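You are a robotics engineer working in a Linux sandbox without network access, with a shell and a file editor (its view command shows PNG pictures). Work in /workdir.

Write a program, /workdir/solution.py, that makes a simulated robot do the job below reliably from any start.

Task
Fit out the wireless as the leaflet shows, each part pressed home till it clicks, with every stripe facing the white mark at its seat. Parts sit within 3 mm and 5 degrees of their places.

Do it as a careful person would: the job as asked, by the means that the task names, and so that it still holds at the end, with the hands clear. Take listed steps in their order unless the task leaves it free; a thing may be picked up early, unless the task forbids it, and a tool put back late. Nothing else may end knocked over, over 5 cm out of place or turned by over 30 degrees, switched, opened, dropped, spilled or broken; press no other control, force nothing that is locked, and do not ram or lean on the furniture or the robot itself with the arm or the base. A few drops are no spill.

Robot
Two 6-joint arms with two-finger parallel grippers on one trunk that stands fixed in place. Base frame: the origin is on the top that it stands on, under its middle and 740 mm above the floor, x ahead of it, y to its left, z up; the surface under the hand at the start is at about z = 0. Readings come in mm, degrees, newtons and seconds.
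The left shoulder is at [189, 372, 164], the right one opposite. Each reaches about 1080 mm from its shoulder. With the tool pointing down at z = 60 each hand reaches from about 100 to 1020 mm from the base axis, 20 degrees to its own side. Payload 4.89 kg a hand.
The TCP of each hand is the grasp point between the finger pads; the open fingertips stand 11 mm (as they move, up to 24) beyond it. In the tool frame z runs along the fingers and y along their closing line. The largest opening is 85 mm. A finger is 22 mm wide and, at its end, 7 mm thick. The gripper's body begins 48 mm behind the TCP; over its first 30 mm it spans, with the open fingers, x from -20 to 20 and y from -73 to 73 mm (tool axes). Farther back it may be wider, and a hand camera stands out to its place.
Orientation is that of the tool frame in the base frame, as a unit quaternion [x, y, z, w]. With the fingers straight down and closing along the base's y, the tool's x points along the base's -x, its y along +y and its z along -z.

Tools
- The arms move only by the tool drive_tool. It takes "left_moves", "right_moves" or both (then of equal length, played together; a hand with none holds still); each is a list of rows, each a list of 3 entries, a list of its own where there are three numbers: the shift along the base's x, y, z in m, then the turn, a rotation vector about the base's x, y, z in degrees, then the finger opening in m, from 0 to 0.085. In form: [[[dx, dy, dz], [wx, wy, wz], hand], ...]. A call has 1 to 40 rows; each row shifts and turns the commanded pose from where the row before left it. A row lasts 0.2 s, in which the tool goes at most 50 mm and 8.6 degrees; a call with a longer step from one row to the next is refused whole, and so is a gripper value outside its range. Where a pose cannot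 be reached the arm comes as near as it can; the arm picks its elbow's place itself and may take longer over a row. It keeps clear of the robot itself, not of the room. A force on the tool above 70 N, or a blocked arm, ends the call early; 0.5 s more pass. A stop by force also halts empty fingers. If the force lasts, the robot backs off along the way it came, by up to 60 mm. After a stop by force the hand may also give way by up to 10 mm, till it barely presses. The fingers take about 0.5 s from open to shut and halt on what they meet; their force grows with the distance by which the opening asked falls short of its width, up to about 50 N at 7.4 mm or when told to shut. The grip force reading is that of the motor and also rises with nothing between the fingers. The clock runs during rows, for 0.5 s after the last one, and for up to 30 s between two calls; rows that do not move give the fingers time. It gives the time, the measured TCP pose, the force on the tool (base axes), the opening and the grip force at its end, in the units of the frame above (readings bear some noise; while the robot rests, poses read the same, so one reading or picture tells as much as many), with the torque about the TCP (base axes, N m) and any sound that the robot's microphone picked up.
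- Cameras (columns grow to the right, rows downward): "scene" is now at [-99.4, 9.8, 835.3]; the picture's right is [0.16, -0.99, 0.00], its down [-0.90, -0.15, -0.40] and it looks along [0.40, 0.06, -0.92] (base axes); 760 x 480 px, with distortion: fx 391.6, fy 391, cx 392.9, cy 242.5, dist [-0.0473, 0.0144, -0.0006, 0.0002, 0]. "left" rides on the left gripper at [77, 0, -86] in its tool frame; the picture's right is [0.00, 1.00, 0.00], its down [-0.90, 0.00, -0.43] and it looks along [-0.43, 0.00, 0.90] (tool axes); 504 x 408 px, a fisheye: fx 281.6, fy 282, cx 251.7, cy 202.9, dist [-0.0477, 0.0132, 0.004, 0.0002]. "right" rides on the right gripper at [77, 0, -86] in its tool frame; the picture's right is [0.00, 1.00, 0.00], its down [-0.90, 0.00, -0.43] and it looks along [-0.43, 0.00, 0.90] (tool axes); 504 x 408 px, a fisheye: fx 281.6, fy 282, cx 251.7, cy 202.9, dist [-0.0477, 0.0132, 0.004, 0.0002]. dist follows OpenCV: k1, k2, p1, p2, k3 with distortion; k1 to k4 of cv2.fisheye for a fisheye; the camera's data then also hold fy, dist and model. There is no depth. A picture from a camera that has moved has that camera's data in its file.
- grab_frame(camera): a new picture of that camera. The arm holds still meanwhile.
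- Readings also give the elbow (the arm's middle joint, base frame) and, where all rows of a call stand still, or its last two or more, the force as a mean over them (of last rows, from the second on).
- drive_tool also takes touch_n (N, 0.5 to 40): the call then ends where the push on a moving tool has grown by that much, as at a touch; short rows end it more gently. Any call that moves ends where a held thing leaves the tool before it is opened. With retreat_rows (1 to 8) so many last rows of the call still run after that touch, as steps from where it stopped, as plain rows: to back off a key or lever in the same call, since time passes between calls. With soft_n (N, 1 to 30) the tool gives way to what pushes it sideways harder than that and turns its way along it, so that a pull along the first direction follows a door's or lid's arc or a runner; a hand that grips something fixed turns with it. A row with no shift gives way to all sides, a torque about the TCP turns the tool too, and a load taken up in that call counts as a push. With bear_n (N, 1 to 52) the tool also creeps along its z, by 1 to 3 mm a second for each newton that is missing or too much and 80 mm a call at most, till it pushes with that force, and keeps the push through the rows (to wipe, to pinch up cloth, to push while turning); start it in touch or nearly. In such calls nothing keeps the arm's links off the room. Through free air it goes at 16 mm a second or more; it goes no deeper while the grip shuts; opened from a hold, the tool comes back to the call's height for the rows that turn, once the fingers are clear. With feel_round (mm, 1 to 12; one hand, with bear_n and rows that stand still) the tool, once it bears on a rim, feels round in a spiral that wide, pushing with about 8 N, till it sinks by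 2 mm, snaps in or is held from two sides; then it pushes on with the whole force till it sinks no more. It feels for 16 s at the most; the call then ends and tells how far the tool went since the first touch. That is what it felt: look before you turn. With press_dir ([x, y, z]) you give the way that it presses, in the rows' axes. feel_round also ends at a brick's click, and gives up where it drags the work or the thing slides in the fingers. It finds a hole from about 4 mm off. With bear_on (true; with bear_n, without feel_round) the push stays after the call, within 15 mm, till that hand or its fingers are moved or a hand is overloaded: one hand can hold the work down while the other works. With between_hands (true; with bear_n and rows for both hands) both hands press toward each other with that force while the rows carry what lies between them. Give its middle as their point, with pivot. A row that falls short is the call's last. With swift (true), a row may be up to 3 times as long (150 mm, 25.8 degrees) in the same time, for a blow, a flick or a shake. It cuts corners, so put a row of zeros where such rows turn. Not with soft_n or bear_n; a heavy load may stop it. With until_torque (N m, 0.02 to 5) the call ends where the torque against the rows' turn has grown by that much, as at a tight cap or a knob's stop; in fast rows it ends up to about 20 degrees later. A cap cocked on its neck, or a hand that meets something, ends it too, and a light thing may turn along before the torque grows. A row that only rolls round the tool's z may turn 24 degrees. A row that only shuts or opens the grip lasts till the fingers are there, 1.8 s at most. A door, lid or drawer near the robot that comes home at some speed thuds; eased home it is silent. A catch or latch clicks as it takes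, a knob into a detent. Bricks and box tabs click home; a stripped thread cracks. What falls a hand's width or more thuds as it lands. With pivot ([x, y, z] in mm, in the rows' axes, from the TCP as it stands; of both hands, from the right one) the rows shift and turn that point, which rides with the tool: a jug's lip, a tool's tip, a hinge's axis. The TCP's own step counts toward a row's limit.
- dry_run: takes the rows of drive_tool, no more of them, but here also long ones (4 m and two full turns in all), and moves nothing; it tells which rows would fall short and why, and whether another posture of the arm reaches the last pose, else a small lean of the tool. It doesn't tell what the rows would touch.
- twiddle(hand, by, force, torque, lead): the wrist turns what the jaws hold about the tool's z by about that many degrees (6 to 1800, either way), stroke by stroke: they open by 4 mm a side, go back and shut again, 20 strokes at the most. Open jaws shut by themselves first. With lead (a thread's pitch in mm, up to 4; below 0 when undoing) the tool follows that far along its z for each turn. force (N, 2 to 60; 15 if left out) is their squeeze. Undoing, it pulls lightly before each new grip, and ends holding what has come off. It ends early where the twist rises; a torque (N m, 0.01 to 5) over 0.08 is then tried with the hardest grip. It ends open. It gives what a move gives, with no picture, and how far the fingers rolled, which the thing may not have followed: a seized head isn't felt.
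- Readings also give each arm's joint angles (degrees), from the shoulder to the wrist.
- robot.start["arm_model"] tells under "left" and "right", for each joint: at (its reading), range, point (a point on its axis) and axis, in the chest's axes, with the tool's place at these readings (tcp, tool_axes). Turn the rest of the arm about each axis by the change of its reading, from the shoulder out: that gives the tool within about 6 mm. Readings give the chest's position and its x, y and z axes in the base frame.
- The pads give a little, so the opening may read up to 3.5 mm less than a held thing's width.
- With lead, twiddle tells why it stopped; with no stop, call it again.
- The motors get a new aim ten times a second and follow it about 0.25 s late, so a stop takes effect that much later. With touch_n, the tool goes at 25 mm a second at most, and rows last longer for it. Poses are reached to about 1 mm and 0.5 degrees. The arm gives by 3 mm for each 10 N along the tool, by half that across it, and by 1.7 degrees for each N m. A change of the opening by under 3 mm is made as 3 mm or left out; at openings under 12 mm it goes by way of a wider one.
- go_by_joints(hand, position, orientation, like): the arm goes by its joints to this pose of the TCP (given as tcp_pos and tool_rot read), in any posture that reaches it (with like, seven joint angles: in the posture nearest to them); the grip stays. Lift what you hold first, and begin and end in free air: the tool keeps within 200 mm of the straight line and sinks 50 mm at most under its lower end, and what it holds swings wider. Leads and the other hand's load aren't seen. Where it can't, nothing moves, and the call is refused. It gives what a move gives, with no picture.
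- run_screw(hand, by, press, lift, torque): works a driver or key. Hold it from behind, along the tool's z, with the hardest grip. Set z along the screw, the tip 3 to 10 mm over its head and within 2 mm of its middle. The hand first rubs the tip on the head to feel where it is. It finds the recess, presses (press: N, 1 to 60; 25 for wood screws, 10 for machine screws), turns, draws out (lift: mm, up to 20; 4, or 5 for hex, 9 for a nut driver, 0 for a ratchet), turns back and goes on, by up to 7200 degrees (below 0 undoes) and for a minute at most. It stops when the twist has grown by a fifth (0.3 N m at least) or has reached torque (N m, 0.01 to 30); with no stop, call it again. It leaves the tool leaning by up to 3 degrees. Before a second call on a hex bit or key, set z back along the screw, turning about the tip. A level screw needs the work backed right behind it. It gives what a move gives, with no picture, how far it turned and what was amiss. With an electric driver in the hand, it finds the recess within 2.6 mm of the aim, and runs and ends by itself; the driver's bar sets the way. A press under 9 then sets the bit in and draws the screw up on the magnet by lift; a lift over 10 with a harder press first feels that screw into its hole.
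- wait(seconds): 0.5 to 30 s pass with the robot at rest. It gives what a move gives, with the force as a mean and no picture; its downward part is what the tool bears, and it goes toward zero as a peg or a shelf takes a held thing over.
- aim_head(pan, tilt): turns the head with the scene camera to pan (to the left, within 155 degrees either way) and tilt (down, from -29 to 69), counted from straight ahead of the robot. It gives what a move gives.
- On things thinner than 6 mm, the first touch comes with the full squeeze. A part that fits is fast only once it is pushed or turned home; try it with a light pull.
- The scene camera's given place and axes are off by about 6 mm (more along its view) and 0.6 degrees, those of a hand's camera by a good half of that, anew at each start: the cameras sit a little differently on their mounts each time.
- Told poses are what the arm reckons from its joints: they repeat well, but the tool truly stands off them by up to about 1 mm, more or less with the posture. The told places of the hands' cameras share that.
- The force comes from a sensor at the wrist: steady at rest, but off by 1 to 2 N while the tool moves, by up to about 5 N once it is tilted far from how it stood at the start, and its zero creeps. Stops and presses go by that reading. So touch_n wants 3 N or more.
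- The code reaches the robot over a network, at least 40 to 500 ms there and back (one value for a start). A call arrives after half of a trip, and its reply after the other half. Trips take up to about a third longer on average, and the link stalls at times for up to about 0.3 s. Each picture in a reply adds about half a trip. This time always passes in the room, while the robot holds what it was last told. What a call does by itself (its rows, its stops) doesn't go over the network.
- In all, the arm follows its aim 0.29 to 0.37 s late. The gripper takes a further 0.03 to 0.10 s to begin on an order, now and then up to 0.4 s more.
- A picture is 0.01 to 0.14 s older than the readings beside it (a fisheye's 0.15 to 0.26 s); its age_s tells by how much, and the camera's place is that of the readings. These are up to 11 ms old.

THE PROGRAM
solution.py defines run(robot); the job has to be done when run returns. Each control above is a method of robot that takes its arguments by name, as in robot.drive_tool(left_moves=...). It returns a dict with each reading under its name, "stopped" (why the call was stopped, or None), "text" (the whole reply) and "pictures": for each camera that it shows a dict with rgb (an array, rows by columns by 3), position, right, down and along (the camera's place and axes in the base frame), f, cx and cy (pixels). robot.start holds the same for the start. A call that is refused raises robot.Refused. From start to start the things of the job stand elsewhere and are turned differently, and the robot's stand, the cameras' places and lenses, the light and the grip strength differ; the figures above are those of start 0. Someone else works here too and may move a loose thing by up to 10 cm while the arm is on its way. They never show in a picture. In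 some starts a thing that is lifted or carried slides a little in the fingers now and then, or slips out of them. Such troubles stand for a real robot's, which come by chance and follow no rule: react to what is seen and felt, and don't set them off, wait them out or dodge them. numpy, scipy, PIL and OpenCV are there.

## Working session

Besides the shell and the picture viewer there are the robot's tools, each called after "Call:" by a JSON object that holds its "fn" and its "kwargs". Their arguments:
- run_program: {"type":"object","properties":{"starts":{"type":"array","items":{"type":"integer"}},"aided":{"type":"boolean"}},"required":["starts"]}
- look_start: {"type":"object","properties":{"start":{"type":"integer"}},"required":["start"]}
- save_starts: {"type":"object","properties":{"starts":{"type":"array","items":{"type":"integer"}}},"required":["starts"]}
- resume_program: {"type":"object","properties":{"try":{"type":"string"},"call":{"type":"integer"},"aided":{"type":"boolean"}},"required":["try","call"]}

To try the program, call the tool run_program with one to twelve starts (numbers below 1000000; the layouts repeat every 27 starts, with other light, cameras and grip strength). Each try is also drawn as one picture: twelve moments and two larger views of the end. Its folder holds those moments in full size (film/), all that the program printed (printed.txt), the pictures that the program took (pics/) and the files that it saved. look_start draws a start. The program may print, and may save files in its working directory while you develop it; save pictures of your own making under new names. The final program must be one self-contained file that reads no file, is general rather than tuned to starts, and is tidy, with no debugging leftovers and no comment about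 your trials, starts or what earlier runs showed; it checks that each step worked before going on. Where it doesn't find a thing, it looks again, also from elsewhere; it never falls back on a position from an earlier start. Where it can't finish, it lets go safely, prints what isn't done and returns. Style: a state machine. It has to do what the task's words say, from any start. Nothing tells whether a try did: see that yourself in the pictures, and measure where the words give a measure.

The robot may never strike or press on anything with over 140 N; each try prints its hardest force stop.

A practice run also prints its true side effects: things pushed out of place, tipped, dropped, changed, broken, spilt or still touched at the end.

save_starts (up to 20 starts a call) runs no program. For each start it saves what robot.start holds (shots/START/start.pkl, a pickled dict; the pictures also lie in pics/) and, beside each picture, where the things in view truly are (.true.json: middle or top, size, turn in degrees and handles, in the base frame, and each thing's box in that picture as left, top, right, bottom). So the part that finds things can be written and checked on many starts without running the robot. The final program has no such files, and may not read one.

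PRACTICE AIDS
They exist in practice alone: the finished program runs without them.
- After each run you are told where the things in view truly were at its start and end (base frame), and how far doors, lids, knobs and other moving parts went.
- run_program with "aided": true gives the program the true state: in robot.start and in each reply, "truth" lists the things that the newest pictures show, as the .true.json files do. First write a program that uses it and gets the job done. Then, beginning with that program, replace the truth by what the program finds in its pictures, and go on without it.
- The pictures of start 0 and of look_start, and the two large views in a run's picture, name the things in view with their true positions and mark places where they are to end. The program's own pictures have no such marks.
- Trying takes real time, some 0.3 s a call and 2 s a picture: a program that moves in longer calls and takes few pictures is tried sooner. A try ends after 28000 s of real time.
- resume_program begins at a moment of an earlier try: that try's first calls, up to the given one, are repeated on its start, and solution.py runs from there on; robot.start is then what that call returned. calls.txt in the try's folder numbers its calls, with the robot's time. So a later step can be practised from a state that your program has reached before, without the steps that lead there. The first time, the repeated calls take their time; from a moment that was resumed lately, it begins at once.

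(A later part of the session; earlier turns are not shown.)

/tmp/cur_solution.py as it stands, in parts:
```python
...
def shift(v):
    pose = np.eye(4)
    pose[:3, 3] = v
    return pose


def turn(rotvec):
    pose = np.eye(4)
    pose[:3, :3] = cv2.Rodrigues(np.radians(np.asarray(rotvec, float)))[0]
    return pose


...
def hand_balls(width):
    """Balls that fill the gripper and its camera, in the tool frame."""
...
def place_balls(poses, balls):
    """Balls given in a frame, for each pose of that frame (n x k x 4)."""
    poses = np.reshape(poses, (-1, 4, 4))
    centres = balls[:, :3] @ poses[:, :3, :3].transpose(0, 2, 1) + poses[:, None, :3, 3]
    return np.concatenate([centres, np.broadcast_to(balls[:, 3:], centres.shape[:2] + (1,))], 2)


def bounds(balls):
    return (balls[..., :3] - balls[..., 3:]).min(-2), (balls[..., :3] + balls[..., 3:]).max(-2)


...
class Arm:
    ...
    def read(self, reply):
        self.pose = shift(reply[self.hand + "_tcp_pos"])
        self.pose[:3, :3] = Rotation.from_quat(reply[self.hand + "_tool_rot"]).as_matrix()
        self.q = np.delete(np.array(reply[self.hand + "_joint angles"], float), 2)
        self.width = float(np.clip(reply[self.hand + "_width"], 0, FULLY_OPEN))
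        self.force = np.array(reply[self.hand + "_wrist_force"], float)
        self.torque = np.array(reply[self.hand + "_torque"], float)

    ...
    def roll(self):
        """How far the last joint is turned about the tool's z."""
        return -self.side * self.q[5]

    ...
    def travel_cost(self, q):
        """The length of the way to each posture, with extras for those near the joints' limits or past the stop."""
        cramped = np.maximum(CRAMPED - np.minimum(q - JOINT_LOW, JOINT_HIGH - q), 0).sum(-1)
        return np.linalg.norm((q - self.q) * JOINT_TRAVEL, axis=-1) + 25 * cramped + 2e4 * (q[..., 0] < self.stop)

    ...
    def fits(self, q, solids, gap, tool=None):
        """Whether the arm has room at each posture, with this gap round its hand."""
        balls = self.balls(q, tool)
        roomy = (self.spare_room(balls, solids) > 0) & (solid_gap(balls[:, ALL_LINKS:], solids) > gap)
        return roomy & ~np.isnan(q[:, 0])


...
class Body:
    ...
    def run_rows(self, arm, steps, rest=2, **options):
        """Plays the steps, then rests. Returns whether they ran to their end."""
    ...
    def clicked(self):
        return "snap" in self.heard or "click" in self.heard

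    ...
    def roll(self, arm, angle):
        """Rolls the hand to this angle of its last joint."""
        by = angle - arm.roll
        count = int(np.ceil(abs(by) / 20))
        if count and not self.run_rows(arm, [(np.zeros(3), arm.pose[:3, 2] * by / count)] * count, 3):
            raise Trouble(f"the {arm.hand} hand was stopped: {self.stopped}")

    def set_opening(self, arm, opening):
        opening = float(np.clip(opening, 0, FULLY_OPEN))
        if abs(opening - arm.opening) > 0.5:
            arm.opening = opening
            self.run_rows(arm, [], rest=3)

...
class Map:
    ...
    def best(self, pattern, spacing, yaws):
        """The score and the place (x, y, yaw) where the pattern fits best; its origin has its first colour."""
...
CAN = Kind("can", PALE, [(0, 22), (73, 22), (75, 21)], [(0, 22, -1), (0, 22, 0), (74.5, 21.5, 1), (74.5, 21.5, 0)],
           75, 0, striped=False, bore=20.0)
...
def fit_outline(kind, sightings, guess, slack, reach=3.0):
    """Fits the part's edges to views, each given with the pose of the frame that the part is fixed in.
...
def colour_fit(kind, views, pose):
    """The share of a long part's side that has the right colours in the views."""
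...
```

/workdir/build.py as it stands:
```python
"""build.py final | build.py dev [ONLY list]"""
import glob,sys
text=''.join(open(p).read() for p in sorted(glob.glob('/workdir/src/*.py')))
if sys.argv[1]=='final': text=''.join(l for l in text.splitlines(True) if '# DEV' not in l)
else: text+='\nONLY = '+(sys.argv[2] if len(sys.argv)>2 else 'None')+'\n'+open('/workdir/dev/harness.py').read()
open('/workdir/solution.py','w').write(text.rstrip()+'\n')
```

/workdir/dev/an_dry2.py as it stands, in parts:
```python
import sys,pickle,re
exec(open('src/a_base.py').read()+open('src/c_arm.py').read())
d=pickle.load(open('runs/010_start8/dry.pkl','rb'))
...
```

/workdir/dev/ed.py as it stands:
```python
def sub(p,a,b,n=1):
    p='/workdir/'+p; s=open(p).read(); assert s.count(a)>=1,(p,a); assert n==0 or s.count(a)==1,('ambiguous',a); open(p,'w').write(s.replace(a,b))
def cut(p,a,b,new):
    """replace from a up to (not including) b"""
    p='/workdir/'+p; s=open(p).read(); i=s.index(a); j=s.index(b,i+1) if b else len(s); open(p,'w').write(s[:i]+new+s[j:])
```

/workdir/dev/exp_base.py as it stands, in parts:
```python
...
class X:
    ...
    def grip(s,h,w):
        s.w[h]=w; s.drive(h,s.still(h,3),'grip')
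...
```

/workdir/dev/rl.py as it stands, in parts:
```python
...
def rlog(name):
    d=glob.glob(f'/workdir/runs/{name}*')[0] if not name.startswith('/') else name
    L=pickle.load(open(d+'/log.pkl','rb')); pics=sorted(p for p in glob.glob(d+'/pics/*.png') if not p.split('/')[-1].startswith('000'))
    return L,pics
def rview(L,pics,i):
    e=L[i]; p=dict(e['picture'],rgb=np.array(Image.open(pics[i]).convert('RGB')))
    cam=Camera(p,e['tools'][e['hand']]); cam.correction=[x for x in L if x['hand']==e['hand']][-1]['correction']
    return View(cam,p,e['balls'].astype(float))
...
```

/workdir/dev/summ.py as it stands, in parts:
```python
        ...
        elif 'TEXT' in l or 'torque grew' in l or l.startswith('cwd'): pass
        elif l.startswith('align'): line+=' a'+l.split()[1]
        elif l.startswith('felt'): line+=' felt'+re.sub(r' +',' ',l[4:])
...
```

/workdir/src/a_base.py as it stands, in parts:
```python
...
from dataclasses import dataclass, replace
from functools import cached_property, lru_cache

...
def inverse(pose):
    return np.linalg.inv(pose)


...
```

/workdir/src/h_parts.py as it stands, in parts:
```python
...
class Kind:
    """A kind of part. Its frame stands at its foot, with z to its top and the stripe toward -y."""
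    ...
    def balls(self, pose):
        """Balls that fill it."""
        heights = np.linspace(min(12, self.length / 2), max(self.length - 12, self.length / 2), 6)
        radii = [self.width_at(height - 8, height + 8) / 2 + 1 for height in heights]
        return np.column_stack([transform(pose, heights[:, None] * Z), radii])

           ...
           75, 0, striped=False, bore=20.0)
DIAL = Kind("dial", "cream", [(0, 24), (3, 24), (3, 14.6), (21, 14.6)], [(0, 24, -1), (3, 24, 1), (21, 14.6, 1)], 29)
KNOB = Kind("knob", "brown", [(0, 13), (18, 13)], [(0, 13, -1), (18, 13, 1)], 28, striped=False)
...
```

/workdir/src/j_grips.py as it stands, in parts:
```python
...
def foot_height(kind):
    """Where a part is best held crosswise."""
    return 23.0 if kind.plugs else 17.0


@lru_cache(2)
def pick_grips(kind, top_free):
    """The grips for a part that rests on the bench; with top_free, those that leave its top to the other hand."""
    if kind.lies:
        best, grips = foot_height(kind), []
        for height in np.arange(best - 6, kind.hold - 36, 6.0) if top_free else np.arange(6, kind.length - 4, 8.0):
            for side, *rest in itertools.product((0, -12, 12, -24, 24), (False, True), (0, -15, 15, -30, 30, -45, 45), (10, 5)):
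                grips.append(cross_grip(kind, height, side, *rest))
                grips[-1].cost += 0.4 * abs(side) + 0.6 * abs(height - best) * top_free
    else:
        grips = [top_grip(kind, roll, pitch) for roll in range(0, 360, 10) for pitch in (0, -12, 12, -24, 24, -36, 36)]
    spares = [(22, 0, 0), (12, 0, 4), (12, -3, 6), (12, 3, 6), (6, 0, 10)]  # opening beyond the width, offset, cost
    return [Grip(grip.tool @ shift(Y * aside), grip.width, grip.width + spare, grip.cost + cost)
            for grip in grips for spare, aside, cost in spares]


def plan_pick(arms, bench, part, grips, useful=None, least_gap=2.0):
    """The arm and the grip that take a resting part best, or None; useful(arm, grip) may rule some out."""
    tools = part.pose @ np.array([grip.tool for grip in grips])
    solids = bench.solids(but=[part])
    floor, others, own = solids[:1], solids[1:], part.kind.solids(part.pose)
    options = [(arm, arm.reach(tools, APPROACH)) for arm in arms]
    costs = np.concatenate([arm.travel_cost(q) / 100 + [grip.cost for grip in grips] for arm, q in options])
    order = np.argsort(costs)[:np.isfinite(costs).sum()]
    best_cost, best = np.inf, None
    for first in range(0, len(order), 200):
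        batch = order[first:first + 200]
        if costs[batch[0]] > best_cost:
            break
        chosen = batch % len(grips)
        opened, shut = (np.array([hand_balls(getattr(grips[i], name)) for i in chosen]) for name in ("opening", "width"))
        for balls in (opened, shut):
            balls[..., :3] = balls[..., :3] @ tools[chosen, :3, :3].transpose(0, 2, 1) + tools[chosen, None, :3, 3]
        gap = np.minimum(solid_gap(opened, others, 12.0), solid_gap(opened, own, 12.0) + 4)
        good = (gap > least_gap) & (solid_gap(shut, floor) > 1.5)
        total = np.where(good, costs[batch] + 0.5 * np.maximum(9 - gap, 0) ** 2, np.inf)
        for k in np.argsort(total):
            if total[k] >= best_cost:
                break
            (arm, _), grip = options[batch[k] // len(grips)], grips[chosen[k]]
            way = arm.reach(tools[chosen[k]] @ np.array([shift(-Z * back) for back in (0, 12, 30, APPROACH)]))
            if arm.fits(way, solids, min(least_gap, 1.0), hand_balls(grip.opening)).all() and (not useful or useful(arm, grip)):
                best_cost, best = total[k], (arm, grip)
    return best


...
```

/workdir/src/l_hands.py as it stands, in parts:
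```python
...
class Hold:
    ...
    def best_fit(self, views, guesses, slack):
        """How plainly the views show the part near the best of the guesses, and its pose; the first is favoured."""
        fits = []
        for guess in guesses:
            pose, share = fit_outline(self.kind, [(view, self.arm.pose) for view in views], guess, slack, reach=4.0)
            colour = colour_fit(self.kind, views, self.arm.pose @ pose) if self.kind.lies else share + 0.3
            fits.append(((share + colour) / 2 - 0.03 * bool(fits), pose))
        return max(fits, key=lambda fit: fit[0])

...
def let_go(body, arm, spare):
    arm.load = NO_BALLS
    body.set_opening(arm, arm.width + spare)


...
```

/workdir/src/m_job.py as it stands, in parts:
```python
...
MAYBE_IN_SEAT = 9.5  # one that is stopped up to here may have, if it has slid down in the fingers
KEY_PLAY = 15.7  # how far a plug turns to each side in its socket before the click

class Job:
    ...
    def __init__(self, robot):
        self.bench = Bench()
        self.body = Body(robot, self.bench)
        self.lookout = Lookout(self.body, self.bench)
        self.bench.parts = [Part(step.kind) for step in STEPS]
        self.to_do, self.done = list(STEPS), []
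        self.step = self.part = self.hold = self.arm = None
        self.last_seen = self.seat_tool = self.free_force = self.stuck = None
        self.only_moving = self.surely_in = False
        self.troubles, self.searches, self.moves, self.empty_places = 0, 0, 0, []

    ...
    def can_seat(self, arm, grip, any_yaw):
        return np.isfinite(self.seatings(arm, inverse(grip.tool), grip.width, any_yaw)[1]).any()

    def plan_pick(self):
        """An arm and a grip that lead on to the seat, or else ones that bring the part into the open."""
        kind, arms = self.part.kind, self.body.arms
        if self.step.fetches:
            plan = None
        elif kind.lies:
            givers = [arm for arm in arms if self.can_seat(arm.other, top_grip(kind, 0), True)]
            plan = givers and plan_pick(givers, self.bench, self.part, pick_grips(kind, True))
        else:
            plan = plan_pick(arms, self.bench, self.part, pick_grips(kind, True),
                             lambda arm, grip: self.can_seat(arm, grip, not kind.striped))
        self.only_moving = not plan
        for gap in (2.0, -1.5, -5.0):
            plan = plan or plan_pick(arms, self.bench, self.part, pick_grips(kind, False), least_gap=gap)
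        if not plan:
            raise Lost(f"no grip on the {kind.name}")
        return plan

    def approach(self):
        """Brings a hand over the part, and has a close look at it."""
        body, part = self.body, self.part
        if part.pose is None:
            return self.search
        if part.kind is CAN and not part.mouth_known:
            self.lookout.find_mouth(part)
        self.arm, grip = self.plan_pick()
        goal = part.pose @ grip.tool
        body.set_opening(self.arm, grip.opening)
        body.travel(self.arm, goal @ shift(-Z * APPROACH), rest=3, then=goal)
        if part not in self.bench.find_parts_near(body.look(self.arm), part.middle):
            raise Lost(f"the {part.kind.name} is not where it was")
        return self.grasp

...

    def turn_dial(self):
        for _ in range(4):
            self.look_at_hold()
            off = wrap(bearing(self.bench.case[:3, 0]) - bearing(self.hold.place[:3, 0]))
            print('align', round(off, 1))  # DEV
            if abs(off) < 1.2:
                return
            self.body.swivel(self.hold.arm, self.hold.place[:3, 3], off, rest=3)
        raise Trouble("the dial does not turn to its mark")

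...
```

View /workdir/v/a.png

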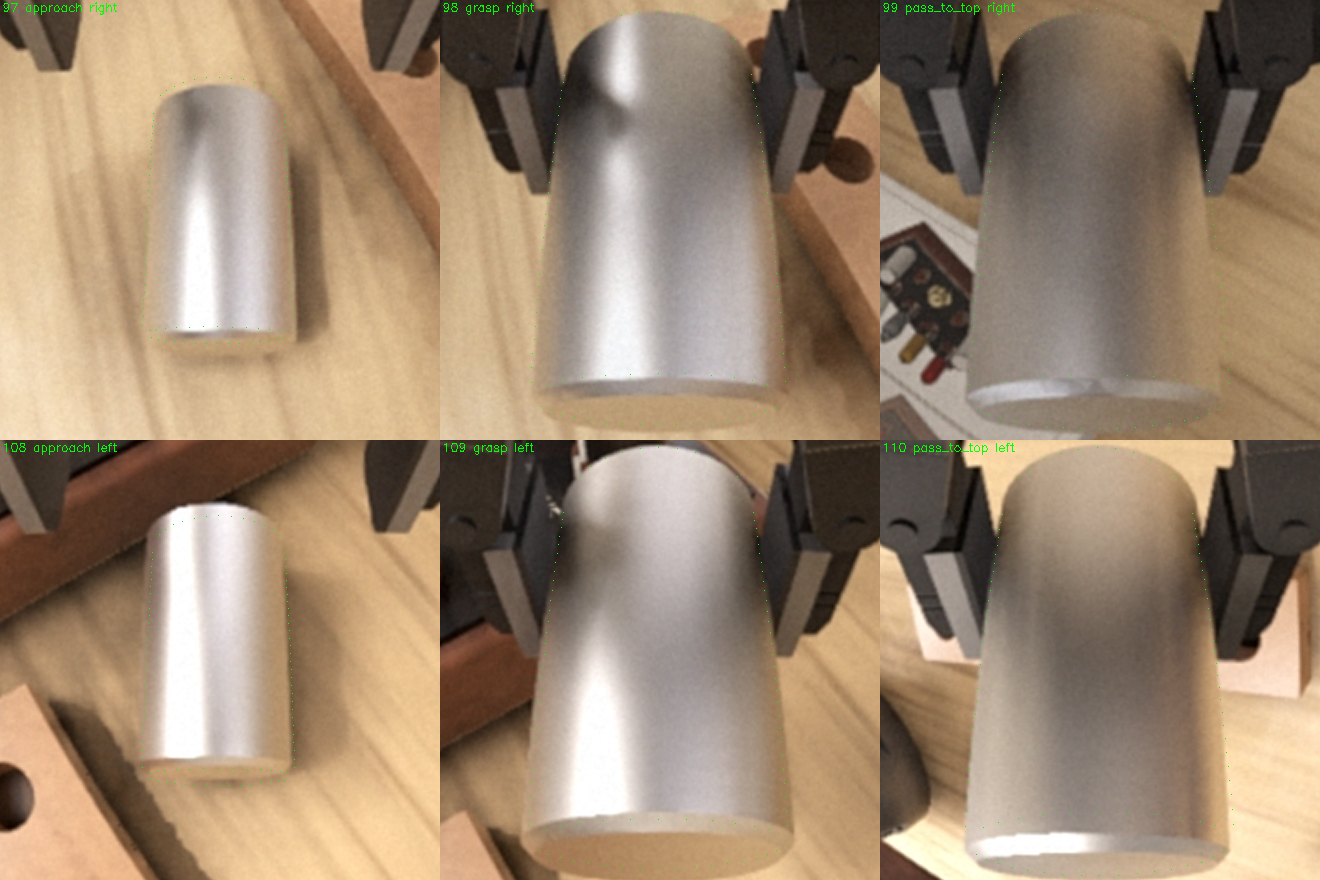

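```bash
cd /workdir && cat > dev/canfit.py <<'EOF'
_a=__import__('sys').argv[1:]
exec(open('/workdir/dev/rl.py').read())
for d in sorted(sum([glob.glob(f'/workdir/runs/{a}*') for a in _a],[])):
    L,pics=rlog(d); out=[]
    for i,e in enumerate(L):
        if e['step']!='can' or not e['hold'] or e['state'] not in('grasp','pass_to_top','measure'): continue
        if e['state']=='pass_to_top' and e['hand']!=e['hold'][0]: continue
        vs=[rview(L,pics,i)]+([rview(L,pics,i+1)] if e['state']=='pass_to_top' else [])
        tool=e['tools'][e['hold'][0]]; r=[]
        for g in (e['hold'][2], shift(Z*14)@turn(Y*40)@shift(-Z*14)@e['hold'][2]):
            p,sh=fit_outline(CAN,[(v,tool) for v in vs],g,(3,3,4,4,4),reach=4.0); r.append((sh,colour_fit(CAN,vs,tool@p)))
        out.append(f"{e['state'][0]}{r[0][0]:.2f}/{r[0][1]:.2f}({r[1][0]:.2f}/{r[1][1]:.2f})")
    print(d[-11:],' '.join(out))
EOF
python3 dev/canfit.py 021; sed -n 1,60p src/f_sight.py
```

```text
021_start27 g0.58/0.77(0.41/0.97) p0.71/0.60(0.21/0.79) m0.79/0.98(0.35/0.82) m0.84/0.99(0.16/0.60) m0.84/0.94(0.06/0.49) g0.83/0.97(0.15/0.99) p0.68/0.70(0.19/0.83) m0.90/1.00(0.18/0.78) m0.89/1.00(0.57/1.00) m0.94/1.00(0.11/0.72)
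021_start28 g0.82/0.97(0.49/1.00) p0.80/0.44(0.36/0.66) m1.00/1.00(0.44/1.00) m1.00/0.99(0.19/0.51) m0.94/0.99(0.25/0.63) g0.84/0.88(0.19/0.97) p0.85/0.76(0.25/0.82) m0.95/1.00(0.43/1.00) m0.98/1.00(0.14/0.52) m0.97/1.00(0.20/0.68)
021_start32 g0.60/0.97(0.16/0.95) p0.69/0.55(0.20/0.73) m0.98/0.96(0.21/0.65) m1.00/0.98(0.34/0.83) m0.90/0.97(0.24/0.46) g1.00/0.89(0.39/0.81) p0.69/0.69(0.22/0.62) m0.97/0.98(0.15/0.61) m0.98/0.99(0.53/0.99) m0.94/0.99(0.19/0.69)
021_start33 g0.78/0.85(0.12/0.66) p0.54/0.41(0.21/0.44) m0.95/0.99(0.14/0.66) m0.89/0.99(0.11/0.77) m0.88/0.99(0.12/0.62) g0.89/0.97(0.54/0.79) p0.66/0.09(0.16/0.22) p0.75/0.13(0.19/0.21) p0.69/0.11(0.19/0.22) g0.79/0.89(0.14/0.95) p0.63/0.49(0.29/0.69) m0.99/0.98(0.20/0.73) m0.90/0.95(0.49/0.96) m0.97/0.97(0.19/0.58)
021_start34 g0.65/0.99(0.32/0.58) g0.80/0.94(0.22/0.96) p0.62/0.74(0.35/0.82) m0.92/0.97(0.11/0.60) m0.95/0.99(0.23/0.73) m0.89/0.98(0.08/0.49) g0.81/0.93(0.42/0.98) p0.68/0.68(0.28/0.78) m0.93/0.97(0.26/0.65) m0.93/0.99(0.47/0.99) m0.93/0.98(0.33/0.78)
021_start35 g0.55/0.90(0.22/0.92) p0.60/0.56(0.25/0.76) m0.91/0.98(0.13/0.79) m0.95/0.95(0.22/0.86) m0.96/0.98(0.13/0.55) g0.77/0.92(0.18/0.96) p0.74/0.55(0.17/0.78) m0.98/0.94(0.13/0.48) m0.94/0.93(0.03/0.58) m0.94/0.94(0.19/0.86)


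# ---------------------------------------------------------------- finding things by their colours

COLOURS = {  # tones relative to the wood, and how far they spread
    "wood": ([0.0, 0.0, 0.0], [0.25, 0.026, 0.045]),
    "rack": ([0.0, 0.075, 0.03], [0.2, 0.03, 0.05]),
    "cream": ([0.08, -0.09, 0.04], [0.16, 0.025, 0.04]),
    "black": ([-1.2, -0.1, 0.21], [0.35, 0.07, 0.08]),
    "grey": ([-0.25, -0.15, 0.27], [0.25, 0.045, 0.05]),
    "glass": ([-0.03, -0.09, 0.16], [0.18, 0.04, 0.05]),
    "white": ([0.35, -0.15, 0.26], [0.22, 0.045, 0.06]),
    "red": ([-0.7, 0.72, 0.17], [0.3, 0.17, 0.08]),
    "gold": ([-0.33, 0.05, -0.34], [0.28, 0.05, 0.1]),
    "green": ([-0.76, -0.68, -0.21], [0.3, 0.18, 0.1]),
    "orange": ([-0.55, 0.42, -0.35], [0.3, 0.08, 0.11]),
    "blue": ([-0.7, -0.4, 0.73], [0.3, 0.13, 0.13]),
    "brown": ([-0.8, 0.27, -0.01], [0.3, 0.08, 0.09])}

PALE, DARK, WOODEN = "grey white glass", "brown black", "wood rack cream"


def colour_shares(tones):
    """How likely each colour is, given the tones."""
    odds = {}
    for name, (mean, spread) in COLOURS.items():
        off = np.square((tones - np.float32(mean)) / np.float32(spread)) @ np.ones(3, np.float32)
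        odds[name] = np.float32(np.prod(spread) ** -0.5) / (1 + off / 6) ** 5
    total = sum(odds.values()) + 0.01
    return {name: value / total for name, value in odds.items()}


def patch(x_range, y_range, step=4.0):
    """Points (x, y) that cover a rectangle."""
    xs, ys = (np.linspace(a, b, int(abs(b - a) / step) + 1) for a, b in (x_range, y_range))
    return grid(xs, ys).reshape(-1, 3)[:, :2]


def ring(radius, count=16, centre=(0, 0)):
    return heading(np.arange(count) * 360 / count)[:, :2] * radius + centre


def border(half_x, half_y, step=12.0):
    return np.concatenate([patch((-half_x, half_x), (y, y), step) for y in (-half_y, half_y)]
                          + [patch((x, x), (-half_y, half_y), step) for x in (-half_x, half_x)])


class Map:
    """The colours that the views show on a level plane, seen from above."""

    def __init__(self, views, height, area, step, hiding=()):
        self.origin, self.step = np.array([area[0], area[2]], float), step
        self.cells = grid(np.arange(area[0], area[1], step), np.arange(area[2], area[3], step), height)
        total, weights = np.zeros(self.cells.shape, np.float32), np.zeros(self.cells.shape[:2], np.float32)
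        for view in views:
            distance = np.linalg.norm(self.cells - view.eye, axis=2)
            near = distance < 2.0 * (view.eye[2] - height)
            points = self.cells[near]
            if len(points):
                pixels = view.project(points)
```

```bash
cd /workdir && cat > /tmp/e2.py <<'EOF'
exec(open('/workdir/dev/ed.py').read())
G='src/j_grips.py'; J='src/m_job.py'; H='src/l_hands.py'
sub(G,'''        best, grips = foot_height(kind), []
        for height in np.arange(best - 6, kind.hold - 36, 6.0) if top_free else np.arange(6, kind.length - 4, 8.0):
''','''        best, grips = foot_height(kind) if top_free else kind.length / 2, []
        for height in np.arange(best - 6, kind.hold - 36, 6.0) if top_free else np.arange(15, kind.hold - 4, 8.0):
''')
sub(G,"0.6 * abs(height - best) * top_free","(0.6 if top_free else 0.15) * abs(height - best)")
sub(G,'''def plan_pick(arms, bench, part, grips, useful=None, least_gap=2.0):
    """The arm and the grip that take a resting part best, or None; useful(arm, grip) may rule some out."""''',
'''def plan_pick(arms, bench, part, grips, useful=None, least_gap=2.0, favoured=None):
    """The arm and the grip that take a resting part best, or None; useful(arm, grip) may rule some out."""''')
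sub(G,"    costs = np.concatenate([arm.travel_cost(q) / 100 + [grip.cost for grip in grips] for arm, q in options])",
"    costs = [grip.cost - 4 * (grip is favoured) for grip in grips]\n    costs = np.concatenate([arm.travel_cost(q) / 100 + costs for arm, q in options])")
sub(G,"@lru_cache(2)","@lru_cache(3)")
sub(J,"        kind, arms = self.part.kind, self.body.arms\n","        kind, arms = self.part.kind, self.body.arms\n        best = partial(plan_pick, bench=self.bench, part=self.part, favoured=self.grip)\n")
sub(J,"plan = givers and plan_pick(givers, self.bench, self.part, pick_grips(kind, True))","plan = givers and best(givers, grips=pick_grips(kind, True))")
sub(J,'''            plan = plan_pick(arms, self.bench, self.part, pick_grips(kind, True),
                             lambda arm, grip: self.can_seat(arm, grip, not kind.striped))''','''            plan = best(arms, grips=pick_grips(kind, True), useful=partial(self.can_seat, any_yaw=not kind.striped))''')
sub(J,"plan or plan_pick(arms, self.bench, self.part, pick_grips(kind, False), least_gap=gap)","plan or best(arms, grips=pick_grips(kind, False), least_gap=gap)")
sub(J,'''        self.arm, grip = self.plan_pick()
        goal = part.pose @ grip.tool
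        body.set_opening(self.arm, grip.opening)''','''        self.arm, self.grip = self.plan_pick()
        goal = part.pose @ self.grip.tool
        body.set_opening(self.arm, self.grip.opening)''')
sub(J,"self.step = self.part = self.hold = self.arm = None","self.step = self.part = self.hold = self.arm = self.grip = None")
sub('src/a_base.py',"cached_property, lru_cache","cached_property, lru_cache, partial")
sub(H,'''            colour = colour_fit(self.kind, views, self.arm.pose @ pose) if self.kind.lies else share + 0.3
            fits.append(((share + colour) / 2 - 0.03 * bool(fits), pose))''','''            colour = colour_fit(self.kind, views, self.arm.pose @ pose) if self.kind.plugs else share + 0.2
            fits.append(((share + colour) / 2 - 0.03 * bool(fits), pose))''')
sub(J,'''    def turn_dial(self):
        for _ in range(4):''','''    def bear_on_skirt(self):
        """Takes the dial anew with the fingertips on its skirt; if it slid under the push, it would also roll."""
        body, hold, arm = self.body, self.hold, self.hold.arm
        place = hold.place
        place[2, 3] = self.step.foot[2] + DETENT
        lowest = bounds(place_balls(arm.pose, hand_balls(hold.width)))[0][0, 2]
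        let_go(body, arm, 6)
        body.run_rows(arm, [(Z * (place[2, 3] + SKIRT - 1 - lowest) / 3, np.zeros(3))] * 3, rest=1)
        body.set_opening(arm, 0)
        hold.pose = inverse(arm.pose) @ place
        arm.load = hold.kind.balls(hold.pose)
        print('skirt', round(lowest - place[2, 3] - SKIRT, 1), np.round(arm.force - self.free_force, 1), body.heard)  # DEV

    def turn_dial(self):
        self.bear_on_skirt()
        for _ in range(4):''')
sub(J,"KEY_PLAY = 15.7","DETENT = 1.5  # how far above its seat a part stands before the click\nKEY_PLAY = 15.7")
sub('src/h_parts.py','''DIAL = Kind("dial", "cream", [(0, 24), (3, 24), (3, 14.6), (21, 14.6)], [(0, 24, -1), (3, 24, 1), (21, 14.6, 1)], 29)''',
'''SKIRT = 3.0
DIAL = Kind("dial", "cream", [(0, 24), (SKIRT, 24), (SKIRT, 14.6), (21, 14.6)],
            [(0, 24, -1), (SKIRT, 24, 1), (21, 14.6, 1)], 29)''')
EOF
python3 /tmp/e2.py && python3 build.py dev && python3 dev/mocktest.py "[7]" | cut -c1-300
```

```text
7 t855 cpu25 [] ['dial:lay_down', 'can:lay_down', 'clear valve:lay_down']
{'plan_ahead': (1, 1.96, 0.0), 'next_step': (16, 0.0, 0.0), 'approach': (15, 0.43, 9.2), 'grasp': (15, 0.14, 8.2), 'lay_down': (3, 0.98, 11.8), 'pass_to_top': (9, 0.2, 19.0), 'measure': (9, 0.29, 16.7), 'come_over_seat': (12, 0.43, 8.6), 'lower': (12, 0.0, 2.0), 'press': (12, 0.0, 4.2), 'inspect': (
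```

```bash
cd /workdir && cat > /tmp/e3.py <<'EOF'
exec(open('/workdir/dev/ed.py').read())
J='src/m_job.py'
sub(J,'''        self.bear_on_skirt()
        for _ in range(4):''','''        if self.surely_in:
            self.bear_on_skirt()
        for _ in range(4):''')
sub(J,"            if abs(off) < 1.2:","            if abs(off) < 1.2 or self.body.clicked():")
sub('dev/summ.py',"        elif l.startswith('align')","        elif l.startswith('skirt'): line+=' sk'+re.sub(r' +',' ',l[5:])\n        elif l.startswith('align')")
EOF
python3 /tmp/e3.py && python3 build.py dev
```

```text
(no output)
```

Call:
{"fn": "run_program", "kwargs": {"starts": [37,38,39,40,41,42,43,44], "aided": true}}

```text
start 37: the program ran to its end; ended at 1154 s after 578 calls; force stops 0; side effects: none; picture: runs/022_start37/film.png
truly, at the start (base frame, mm): wireless case middle [336.0, 35.0, 33.0], turned -90.0 degrees; red valve middle [378.0, 346.0, 15.0], turned 103.0 degrees; gold valve middle [188.0, 300.0, 15.0], turned 46.0 degrees; grey valve middle [168.0, 244.0, 18.0], turned 107.0 degrees; clear valve middle [450.0, -178.0, 19.0], turned -83.0 degrees; blue valve middle [198.0, -132.0, 17.0], turned -179.0 degrees; green coil middle [488.0, 298.0, 15.0], turned 99.0 degrees; screening can middle [377.0, 262.0, 22.0], turned 29.0 degrees; orange coil middle [506.0, -298.0, 15.0], turned -151.0 degrees; screening can middle [343.0, -186.0, 22.0], turned -178.0 degrees; fluted knob middle [499.0, 355.0, 9.0], turned 107.0 degrees; fluted knob middle [376.0, -285.0, 9.0], turned 77.0 degrees; tuning dial middle [153.0, -272.0, 11.0], turned -7.0 degrees; wireless leaflet middle [630.0, 30.0, 133.0], turned -90.0 degrees; coffer lid middle [645.0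, -425.0, 59.0], turned to -0.0 degrees (shut 0.0, open 100.0); spares coffer middle [646.0, -425.0, 28.0], turned -84.0 degrees
truly, at the end (base frame, mm): wireless case middle [336.0, 36.0, 33.0], turned -90.0 degrees; red valve middle [387.0, 157.0, 97.0], turned -89.0 degrees; gold valve middle [388.0, 97.0, 101.0], turned -89.0 degrees; grey valve middle [388.0, 37.0, 104.0], turned -90.0 degrees; clear valve middle [388.0, -23.0, 107.0], turned -89.0 degrees; blue valve middle [389.0, -83.0, 102.0], turned -87.0 degrees; screening can middle [295.0, 156.0, 88.0], turned 130.0 degrees; screening can middle [297.0, -84.0, 88.0], turned 171.0 degrees; fluted knob middle [291.0, 96.0, 63.0], turned 4.0 degrees; fluted knob middle [291.0, -24.0, 63.0], turned 83.0 degrees; tuning dial middle [296.0, 36.0, 65.0], turned -91.0 degrees; wireless leaflet middle [630.0, 30.0, 133.0], turned -90.0 degrees; short valve rack middle [266.0, -265.0, 11.0], turned -90.0 degrees; long valve rack middle [277.0, 371.0, 11.0], turned -86.0 degrees
truly, parts that move: coffer lid turns from 0 (shut) to 100 (open) degrees: -0 at the start, -0 to -0 on the way, -0 at the end
end 1153.5 cpu 47 MB 252

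start 38: the program ran to its end; ended at 1528 s after 648 calls; force stops 0; side effects: none; picture: runs/022_start38/film.png
truly, at the start (base frame, mm): wireless case middle [342.0, -164.0, 33.0], turned -86.0 degrees; red valve middle [183.0, -130.0, 15.0], turned -16.0 degrees; gold valve middle [239.0, 325.0, 15.0], turned 110.0 degrees; grey valve middle [179.0, 149.0, 18.0], turned -166.0 degrees; clear valve middle [59.0, -208.0, 19.0], turned 175.0 degrees; blue valve middle [434.0, -577.0, 17.0], turned -108.0 degrees; green coil middle [82.0, 249.0, 15.0], turned 96.0 degrees; screening can middle [468.0, 235.0, 22.0], turned 22.0 degrees; orange coil middle [410.0, -431.0, 15.0], turned -139.0 degrees; screening can middle [257.0, -616.0, 22.0], turned 144.0 degrees; fluted knob middle [368.0, 103.0, 9.0], turned 11.0 degrees; fluted knob middle [104.0, -304.0, 9.0], turned 101.0 degrees; tuning dial middle [345.0, -658.0, 11.0], turned -17.0 degrees; wireless leaflet middle [633.0, -179.0, 133.0], turned -90.0 degrees; long valve rack middle [266.0, 150.0, 11.0], turned -90.0 degrees; short valve rack middle [266.0, -465.0, 11.0], turned -90.0 degrees
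truly, at the end (base frame, mm): wireless case middle [340.0, -164.0, 33.0], turned -86.0 degrees; red valve middle [383.0, -41.0, 97.0], turned -85.0 degrees; gold valve middle [388.0, -101.0, 101.0], turned -86.0 degrees; grey valve middle [392.0, -160.0, 104.0], turned -84.0 degrees; clear valve middle [397.0, -220.0, 107.0], turned -87.0 degrees; blue valve middle [401.0, -280.0, 102.0], turned -85.0 degrees; screening can middle [291.0, -48.0, 88.0], turned -116.0 degrees; screening can middle [310.0, -287.0, 88.0], turned 34.0 degrees; fluted knob middle [291.0, -108.0, 63.0], turned -5.0 degrees; fluted knob middle [300.0, -228.0, 63.0], turned 140.0 degrees; tuning dial middle [300.0, -167.0, 65.0], turned -86.0 degrees; wireless leaflet middle [633.0, -179.0, 133.0], turned -90.0 degrees; short valve rack middle [266.0, -465.0, 11.0], turned -90.0 degrees; long valve rack middle [266.0, 150.0, 11.0], turned -90.0 degrees
truly, parts that move: coffer lid turns from 0 (shut) to 100 (open) degrees: -0 at the start, -0 to -0 on the way, -0 at the end
end 1527.0 cpu 58 MB 245

start 39: the program ran to its end; ended at 1111 s after 564 calls; force stops 0; side effects: none; picture: runs/022_start39/film.png
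truly, at the start (base frame, mm): wireless case middle [320.0, 20.0, 33.0], turned -88.0 degrees; red valve middle [176.0, 42.0, 15.0], turned 103.0 degrees; gold valve middle [185.0, 331.0, 15.0], turned -33.0 degrees; grey valve middle [170.0, 107.0, 18.0], turned -43.0 degrees; clear valve middle [453.0, -254.0, 19.0], turned -140.0 degrees; blue valve middle [356.0, -400.0, 17.0], turned 27.0 degrees; green coil middle [318.0, 536.0, 15.0], turned -131.0 degrees; screening can middle [360.0, 259.0, 22.0], turned -53.0 degrees; orange coil middle [478.0, 13.0, 15.0], turned 120.0 degrees; screening can middle [362.0, -315.0, 22.0], turned -59.0 degrees; fluted knob middle [452.0, 396.0, 9.0], turned 129.0 degrees; fluted knob middle [127.0, -171.0, 9.0], turned -99.0 degrees; tuning dial middle [534.0, -430.0, 11.0], turned 6.0 degrees; wireless leaflet middle [625.0, 35.0, 133.0], turned -90.0 degrees; coffer lid middle [645.0, -425.0, 59.0], turned to -0.0 degrees (shut 0.0, open 100.0); spares coffer middle [646.0, -425.0, 28.0], turned -84.0 degrees
truly, at the end (base frame, mm): wireless case middle [320.0, 20.0, 33.0], turned -88.0 degrees; red valve middle [368.0, 141.0, 97.0], turned -89.0 degrees; gold valve middle [370.0, 81.0, 101.0], turned -88.0 degrees; grey valve middle [372.0, 22.0, 104.0], turned -87.0 degrees; clear valve middle [374.0, -38.0, 107.0], turned -89.0 degrees; blue valve middle [376.0, -98.0, 102.0], turned -89.0 degrees; screening can middle [276.0, 138.0, 88.0], turned -48.0 degrees; screening can middle [284.0, -102.0, 88.0], turned 92.0 degrees; fluted knob middle [277.0, -42.0, 63.0], turned 106.0 degrees; fluted knob middle [273.0, 78.0, 63.0], turned -103.0 degrees; tuning dial middle [280.0, 18.0, 65.0], turned -86.0 degrees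; short valve rack middle [266.0, -265.0, 11.0], turned -90.0 degrees; wireless leaflet middle [625.0, 35.0, 133.0], turned -90.0 degrees
truly, parts that move: coffer lid turns from 0 (shut) to 100 (open) degrees: -0 at the start, -0 to -0 on the way, -0 at the end
end 1110.8 cpu 47 MB 254

start 40: the program ran to its end; ended at 1438 s after 622 calls; force stops 0; side effects: none; picture: runs/022_start40/film.png
truly, at the start (base frame, mm): wireless case middle [336.0, -65.0, 33.0], turned -90.0 degrees; red valve middle [392.0, 320.0, 15.0], turned -157.0 degrees; gold valve middle [165.0, 34.0, 15.0], turned -117.0 degrees; grey valve middle [454.0, 266.0, 18.0], turned 58.0 degrees; clear valve middle [495.0, -494.0, 19.0], turned 154.0 degrees; blue valve middle [248.0, -519.0, 17.0], turned 91.0 degrees; green coil middle [342.0, 199.0, 15.0], turned -76.0 degrees; screening can middle [407.0, 148.0, 22.0], turned 96.0 degrees; orange coil middle [347.0, -546.0, 15.0], turned 163.0 degrees; screening can middle [150.0, -122.0, 22.0], turned 86.0 degrees; fluted knob middle [474.0, 57.0, 9.0], turned 155.0 degrees; fluted knob middle [445.0, -300.0, 9.0], turned 103.0 degrees; tuning dial middle [380.0, -307.0, 11.0], turned -157.0 degrees; coffer lid middle [645.0, -525.0, 59.0], turned to -0.0 degrees (shut 0.0, open 100.0); wireless leaflet middle [630.0, -48.0, 133.0], turned -91.0 degrees; spares coffer middle [646.0, -525.0, 28.0], turned -84.0 degrees
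truly, at the end (base frame, mm): wireless case middle [336.0, -65.0, 33.0], turned -90.0 degrees; red valve middle [388.0, 55.0, 97.0], turned -91.0 degrees; gold valve middle [388.0, -5.0, 101.0], turned -89.0 degrees; grey valve middle [388.0, -65.0, 104.0], turned -89.0 degrees; clear valve middle [388.0, -125.0, 107.0], turned -89.0 degrees; blue valve middle [388.0, -185.0, 102.0], turned -90.0 degrees; screening can middle [296.0, 55.0, 88.0], turned -90.0 degrees; screening can middle [296.0, -185.0, 88.0], turned 10.0 degrees; fluted knob middle [291.0, -5.0, 63.0], turned -175.0 degrees; fluted knob middle [291.0, -125.0, 63.0], turned 161.0 degrees; tuning dial middle [296.0, -65.0, 65.0], turned -91.0 degrees; short valve rack middle [266.0, -365.0, 11.0], turned -90.0 degrees; wireless leaflet middle [630.0, -48.0, 133.0], turned -91.0 degrees
truly, parts that move: coffer lid turns from 0 (shut) to 100 (open) degrees: -0 at the start, -0 to -0 on the way, -0 at the end
end 1437.6 cpu 52 MB 255

start 41: the program ran to its end; ended at 1269 s after 658 calls; force stops 0; side effects: none; picture: runs/022_start41/film.png
truly, at the start (base frame, mm): wireless case middle [336.0, 135.0, 33.0], turned -90.0 degrees; red valve middle [186.0, 504.0, 15.0], turned -43.0 degrees; gold valve middle [184.0, 346.0, 15.0], turned -69.0 degrees; grey valve middle [183.0, 282.0, 18.0], turned 169.0 degrees; clear valve middle [315.0, -350.0, 19.0], turned 43.0 degrees; blue valve middle [467.0, -9.0, 17.0], turned 158.0 degrees; green coil middle [272.0, 602.0, 15.0], turned -142.0 degrees; screening can middle [356.0, 496.0, 22.0], turned 168.0 degrees; orange coil middle [359.0, -232.0, 15.0], turned -164.0 degrees; screening can middle [396.0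, -132.0, 22.0], turned 128.0 degrees; fluted knob middle [419.0, 583.0, 9.0], turned -63.0 degrees; fluted knob middle [496.0, -213.0, 9.0], turned -6.0 degrees; tuning dial middle [150.0, -273.0, 11.0], turned -7.0 degrees; wireless leaflet middle [625.0, 135.0, 133.0], turned -90.0 degrees; stall preserve middle [491.0, 1026.0, 53.0], turned -91.0 degrees; short valve rack middle [266.0, -165.0, 11.0], turned -90.0 degrees
truly, at the end (base frame, mm): wireless case middle [334.0, 135.0, 33.0], turned -90.0 degrees; red valve middle [387.0, 255.0, 97.0], turned -91.0 degrees; gold valve middle [387.0, 195.0, 101.0], turned -90.0 degrees; grey valve middle [386.0, 135.0, 104.0], turned -89.0 degrees; clear valve middle [386.0, 75.0, 107.0], turned -90.0 degrees; blue valve middle [386.0, 15.0, 102.0], turned -89.0 degrees; screening can middle [295.0, 256.0, 88.0], turned 113.0 degrees; screening can middle [294.0, 16.0, 88.0], turned 170.0 degrees; fluted knob middle [419.0, 583.0, 9.0], turned -63.0 degrees; fluted knob middle [496.0, -213.0, 9.0], turned -6.0 degrees; tuning dial middle [294.0, 136.0, 65.0], turned -91.0 degrees; long valve rack middle [266.0, 451.0, 11.0], turned -90.0 degrees; wireless leaflet middle [625.0, 135.0, 133.0], turned -90.0 degrees
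truly, parts that move: coffer lid turns from 0 (shut) to 100 (open) degrees: -0 at the start, -0 to -0 on the way, -0 at the end
Not done: knob at VOLUME
Not done: knob at TONE
end 1269.2 cpu 50 MB 249

start 42: the program ran to its end; ended at 1554 s after 620 calls; force stops 0; side effects: none; picture: runs/022_start42/film.png
truly, at the start (base frame, mm): wireless case middle [336.0, -165.0, 33.0], turned -90.0 degrees; red valve middle [337.0, 258.0, 15.0], turned -169.0 degrees; gold valve middle [342.0, 134.0, 15.0], turned -14.0 degrees; grey valve middle [117.0, 287.0, 18.0], turned -171.0 degrees; clear valve middle [307.0, -620.0, 19.0], turned 45.0 degrees; blue valve middle [167.0, -518.0, 17.0], turned -95.0 degrees; green coil middle [116.0, 197.0, 15.0], turned 167.0 degrees; screening can middle [444.0, 126.0, 22.0], turned 73.0 degrees; orange coil middle [158.0, -220.0, 15.0], turned 120.0 degrees; screening can middle [510.0, -432.0, 22.0], turned -162.0 degrees; fluted knob middle [449.0, 40.0, 9.0], turned -56.0 degrees; fluted knob middle [428.0, -398.0, 9.0], turned -153.0 degrees; tuning dial middle [508.0, -529.0, 11.0], turned -123.0 degrees; wireless leaflet middle [614.0, -160.0, 133.0], turned -95.0 degrees; coffer lid middle [646.0, -625.0, 59.0], turned to -0.0 degrees (shut 0.0, open 100.0); spares coffer middle [646.0, -625.0, 28.0], turned -84.0 degrees
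truly, at the end (base frame, mm): wireless case middle [336.0, -165.0, 33.0], turned -90.0 degrees; red valve middle [388.0, -45.0, 97.0], turned -89.0 degrees; gold valve middle [388.0, -105.0, 101.0], turned -91.0 degrees; grey valve middle [388.0, -165.0, 104.0], turned -91.0 degrees; clear valve middle [388.0, -225.0, 107.0], turned -90.0 degrees; blue valve middle [388.0, -285.0, 102.0], turned -90.0 degrees; screening can middle [296.0, -45.0, 88.0], turned -120.0 degrees; screening can middle [296.0, -285.0, 88.0], turned -20.0 degrees; fluted knob middle [291.0, -105.0, 63.0], turned -73.0 degrees; fluted knob middle [291.0, -225.0, 63.0], turned -126.0 degrees; tuning dial middle [296.0, -165.0, 65.0], turned -90.0 degrees; wireless leaflet middle [614.0, -160.0, 133.0], turned -95.0 degrees; short valve rack middle [265.0, -463.0, 11.0], turned -97.0 degrees; long valve rack middle [177.0, 138.0, 11.0], turned -84.0 degrees
truly, parts that move: coffer lid turns from 0 (shut) to 100 (open) degrees: -0 at the start, -0 to -0 on the way, -0 at the end
end 1552.7 cpu 60 MB 252

start 43: the program ran to its end; ended at 1281 s after 590 calls; force stops 0; side effects: none; picture: runs/022_start43/film.png
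truly, at the start (base frame, mm): wireless case middle [286.0, -115.0, 33.0], turned -90.0 degrees; red valve middle [277.0, 369.0, 15.0], turned 100.0 degrees; gold valve middle [149.0, 60.0, 15.0], turned -75.0 degrees; grey valve middle [11.0, 194.0, 18.0], turned 156.0 degrees; clear valve middle [452.0, -514.0, 19.0], turned 113.0 degrees; blue valve middle [256.0, -585.0, 17.0], turned -104.0 degrees; green coil middle [437.0, -36.0, 15.0], turned 60.0 degrees; screening can middle [50.0, 266.0, 22.0], turned -13.0 degrees; orange coil middle [331.0, -445.0, 15.0], turned 113.0 degrees; screening can middle [405.0, -339.0, 22.0], turned 52.0 degrees; fluted knob middle [393.0, 223.0, 9.0], turned -15.0 degrees; fluted knob middle [348.0, -630.0, 9.0], turned 148.0 degrees; tuning dial middle [58.0, -177.0, 11.0], turned -126.0 degrees; wireless leaflet middle [575.0, -115.0, 133.0], turned -90.0 degrees; short valve rack middle [208.0, -450.0, 11.0], turned -96.0 degrees; long valve rack middle [216.0, 200.0, 11.0], turned -90.0 degrees
truly, at the end (base frame, mm): wireless case middle [286.0, -115.0, 33.0], turned -90.0 degrees; red valve middle [338.0, 5.0, 97.0], turned -89.0 degrees; gold valve middle [338.0, -55.0, 101.0], turned -90.0 degrees; grey valve middle [338.0, -115.0, 104.0], turned -89.0 degrees; clear valve middle [338.0, -175.0, 107.0], turned -90.0 degrees; blue valve middle [338.0, -235.0, 102.0], turned -90.0 degrees; screening can middle [246.0, 5.0, 88.0], turned -11.0 degrees; screening can middle [246.0, -235.0, 88.0], turned 130.0 degrees; fluted knob middle [241.0, -55.0, 63.0], turned -115.0 degrees; fluted knob middle [241.0, -175.0, 63.0], turned -107.0 degrees; tuning dial middle [246.0, -115.0, 65.0], turned -91.0 degrees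; wireless leaflet middle [575.0, -115.0, 133.0], turned -90.0 degrees; short valve rack middle [208.0, -450.0, 11.0], turned -96.0 degrees; long valve rack middle [216.0, 200.0, 11.0], turned -90.0 degrees
truly, parts that move: coffer lid turns from 0 (shut) to 100 (open) degrees: -0 at the start, -0 to -0 on the way, -0 at the end
end 1280.7 cpu 48 MB 241

start 44: the program ran to its end; ended at 1178 s after 577 calls; force stops 0; side effects: none; picture: runs/022_start44/film.png
truly, at the start (base frame, mm): wireless case middle [336.0, -65.0, 33.0], turned -90.0 degrees; red valve middle [130.0, 17.0, 15.0], turned -104.0 degrees; gold valve middle [491.0, 96.0, 15.0], turned 36.0 degrees; grey valve middle [442.0, 281.0, 18.0], turned -84.0 degrees; clear valve middle [467.0, -489.0, 19.0], turned -105.0 degrees; blue valve middle [498.0, -56.0, 17.0], turned 21.0 degrees; green coil middle [141.0, -48.0, 16.0], turned 25.0 degrees; screening can middle [133.0, 156.0, 22.0], turned -118.0 degrees; orange coil middle [505.0, -368.0, 15.0], turned 162.0 degrees; screening can middle [377.0, -295.0, 22.0], turned 31.0 degrees; fluted knob middle [397.0, 181.0, 9.0], turned -97.0 degrees; fluted knob middle [214.0, -486.0, 9.0], turned 10.0 degrees; tuning dial middle [106.0, -246.0, 11.0], turned 155.0 degrees; wireless leaflet middle [625.0, -65.0, 133.0], turned -90.0 degrees; coffer lid middle [645.0, -525.0, 59.0], turned to -0.0 degrees (shut 0.0, open 100.0); short valve rack middle [266.0, -365.0, 11.0], turned -90.0 degrees
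truly, at the end (base frame, mm): wireless case middle [336.0, -65.0, 33.0], turned -90.0 degrees; red valve middle [388.0, 55.0, 97.0], turned -89.0 degrees; gold valve middle [388.0, -5.0, 101.0], turned -90.0 degrees; grey valve middle [388.0, -65.0, 104.0], turned -90.0 degrees; clear valve middle [388.0, -125.0, 107.0], turned -90.0 degrees; blue valve middle [388.0, -185.0, 102.0], turned -89.0 degrees; screening can middle [296.0, 55.0, 88.0], turned 80.0 degrees; screening can middle [296.0, -185.0, 88.0], turned -11.0 degrees; fluted knob middle [291.0, -5.0, 63.0], turned -59.0 degrees; fluted knob middle [291.0, -125.0, 63.0], turned -135.0 degrees; tuning dial middle [296.0, -65.0, 65.0], turned -90.0 degrees; short valve rack middle [266.0, -365.0, 11.0], turned -90.0 degrees; wireless leaflet middle [625.0, -65.0, 133.0], turned -90.0 degrees; long valve rack middle [266.0, 250.0, 11.0], turned -90.0 degrees
truly, parts that move: coffer lid turns from 0 (shut) to 100 (open) degrees: -0 at the start, -0 to -0 on the way, -0 at the end
end 1177.8 cpu 44 MB 246
```

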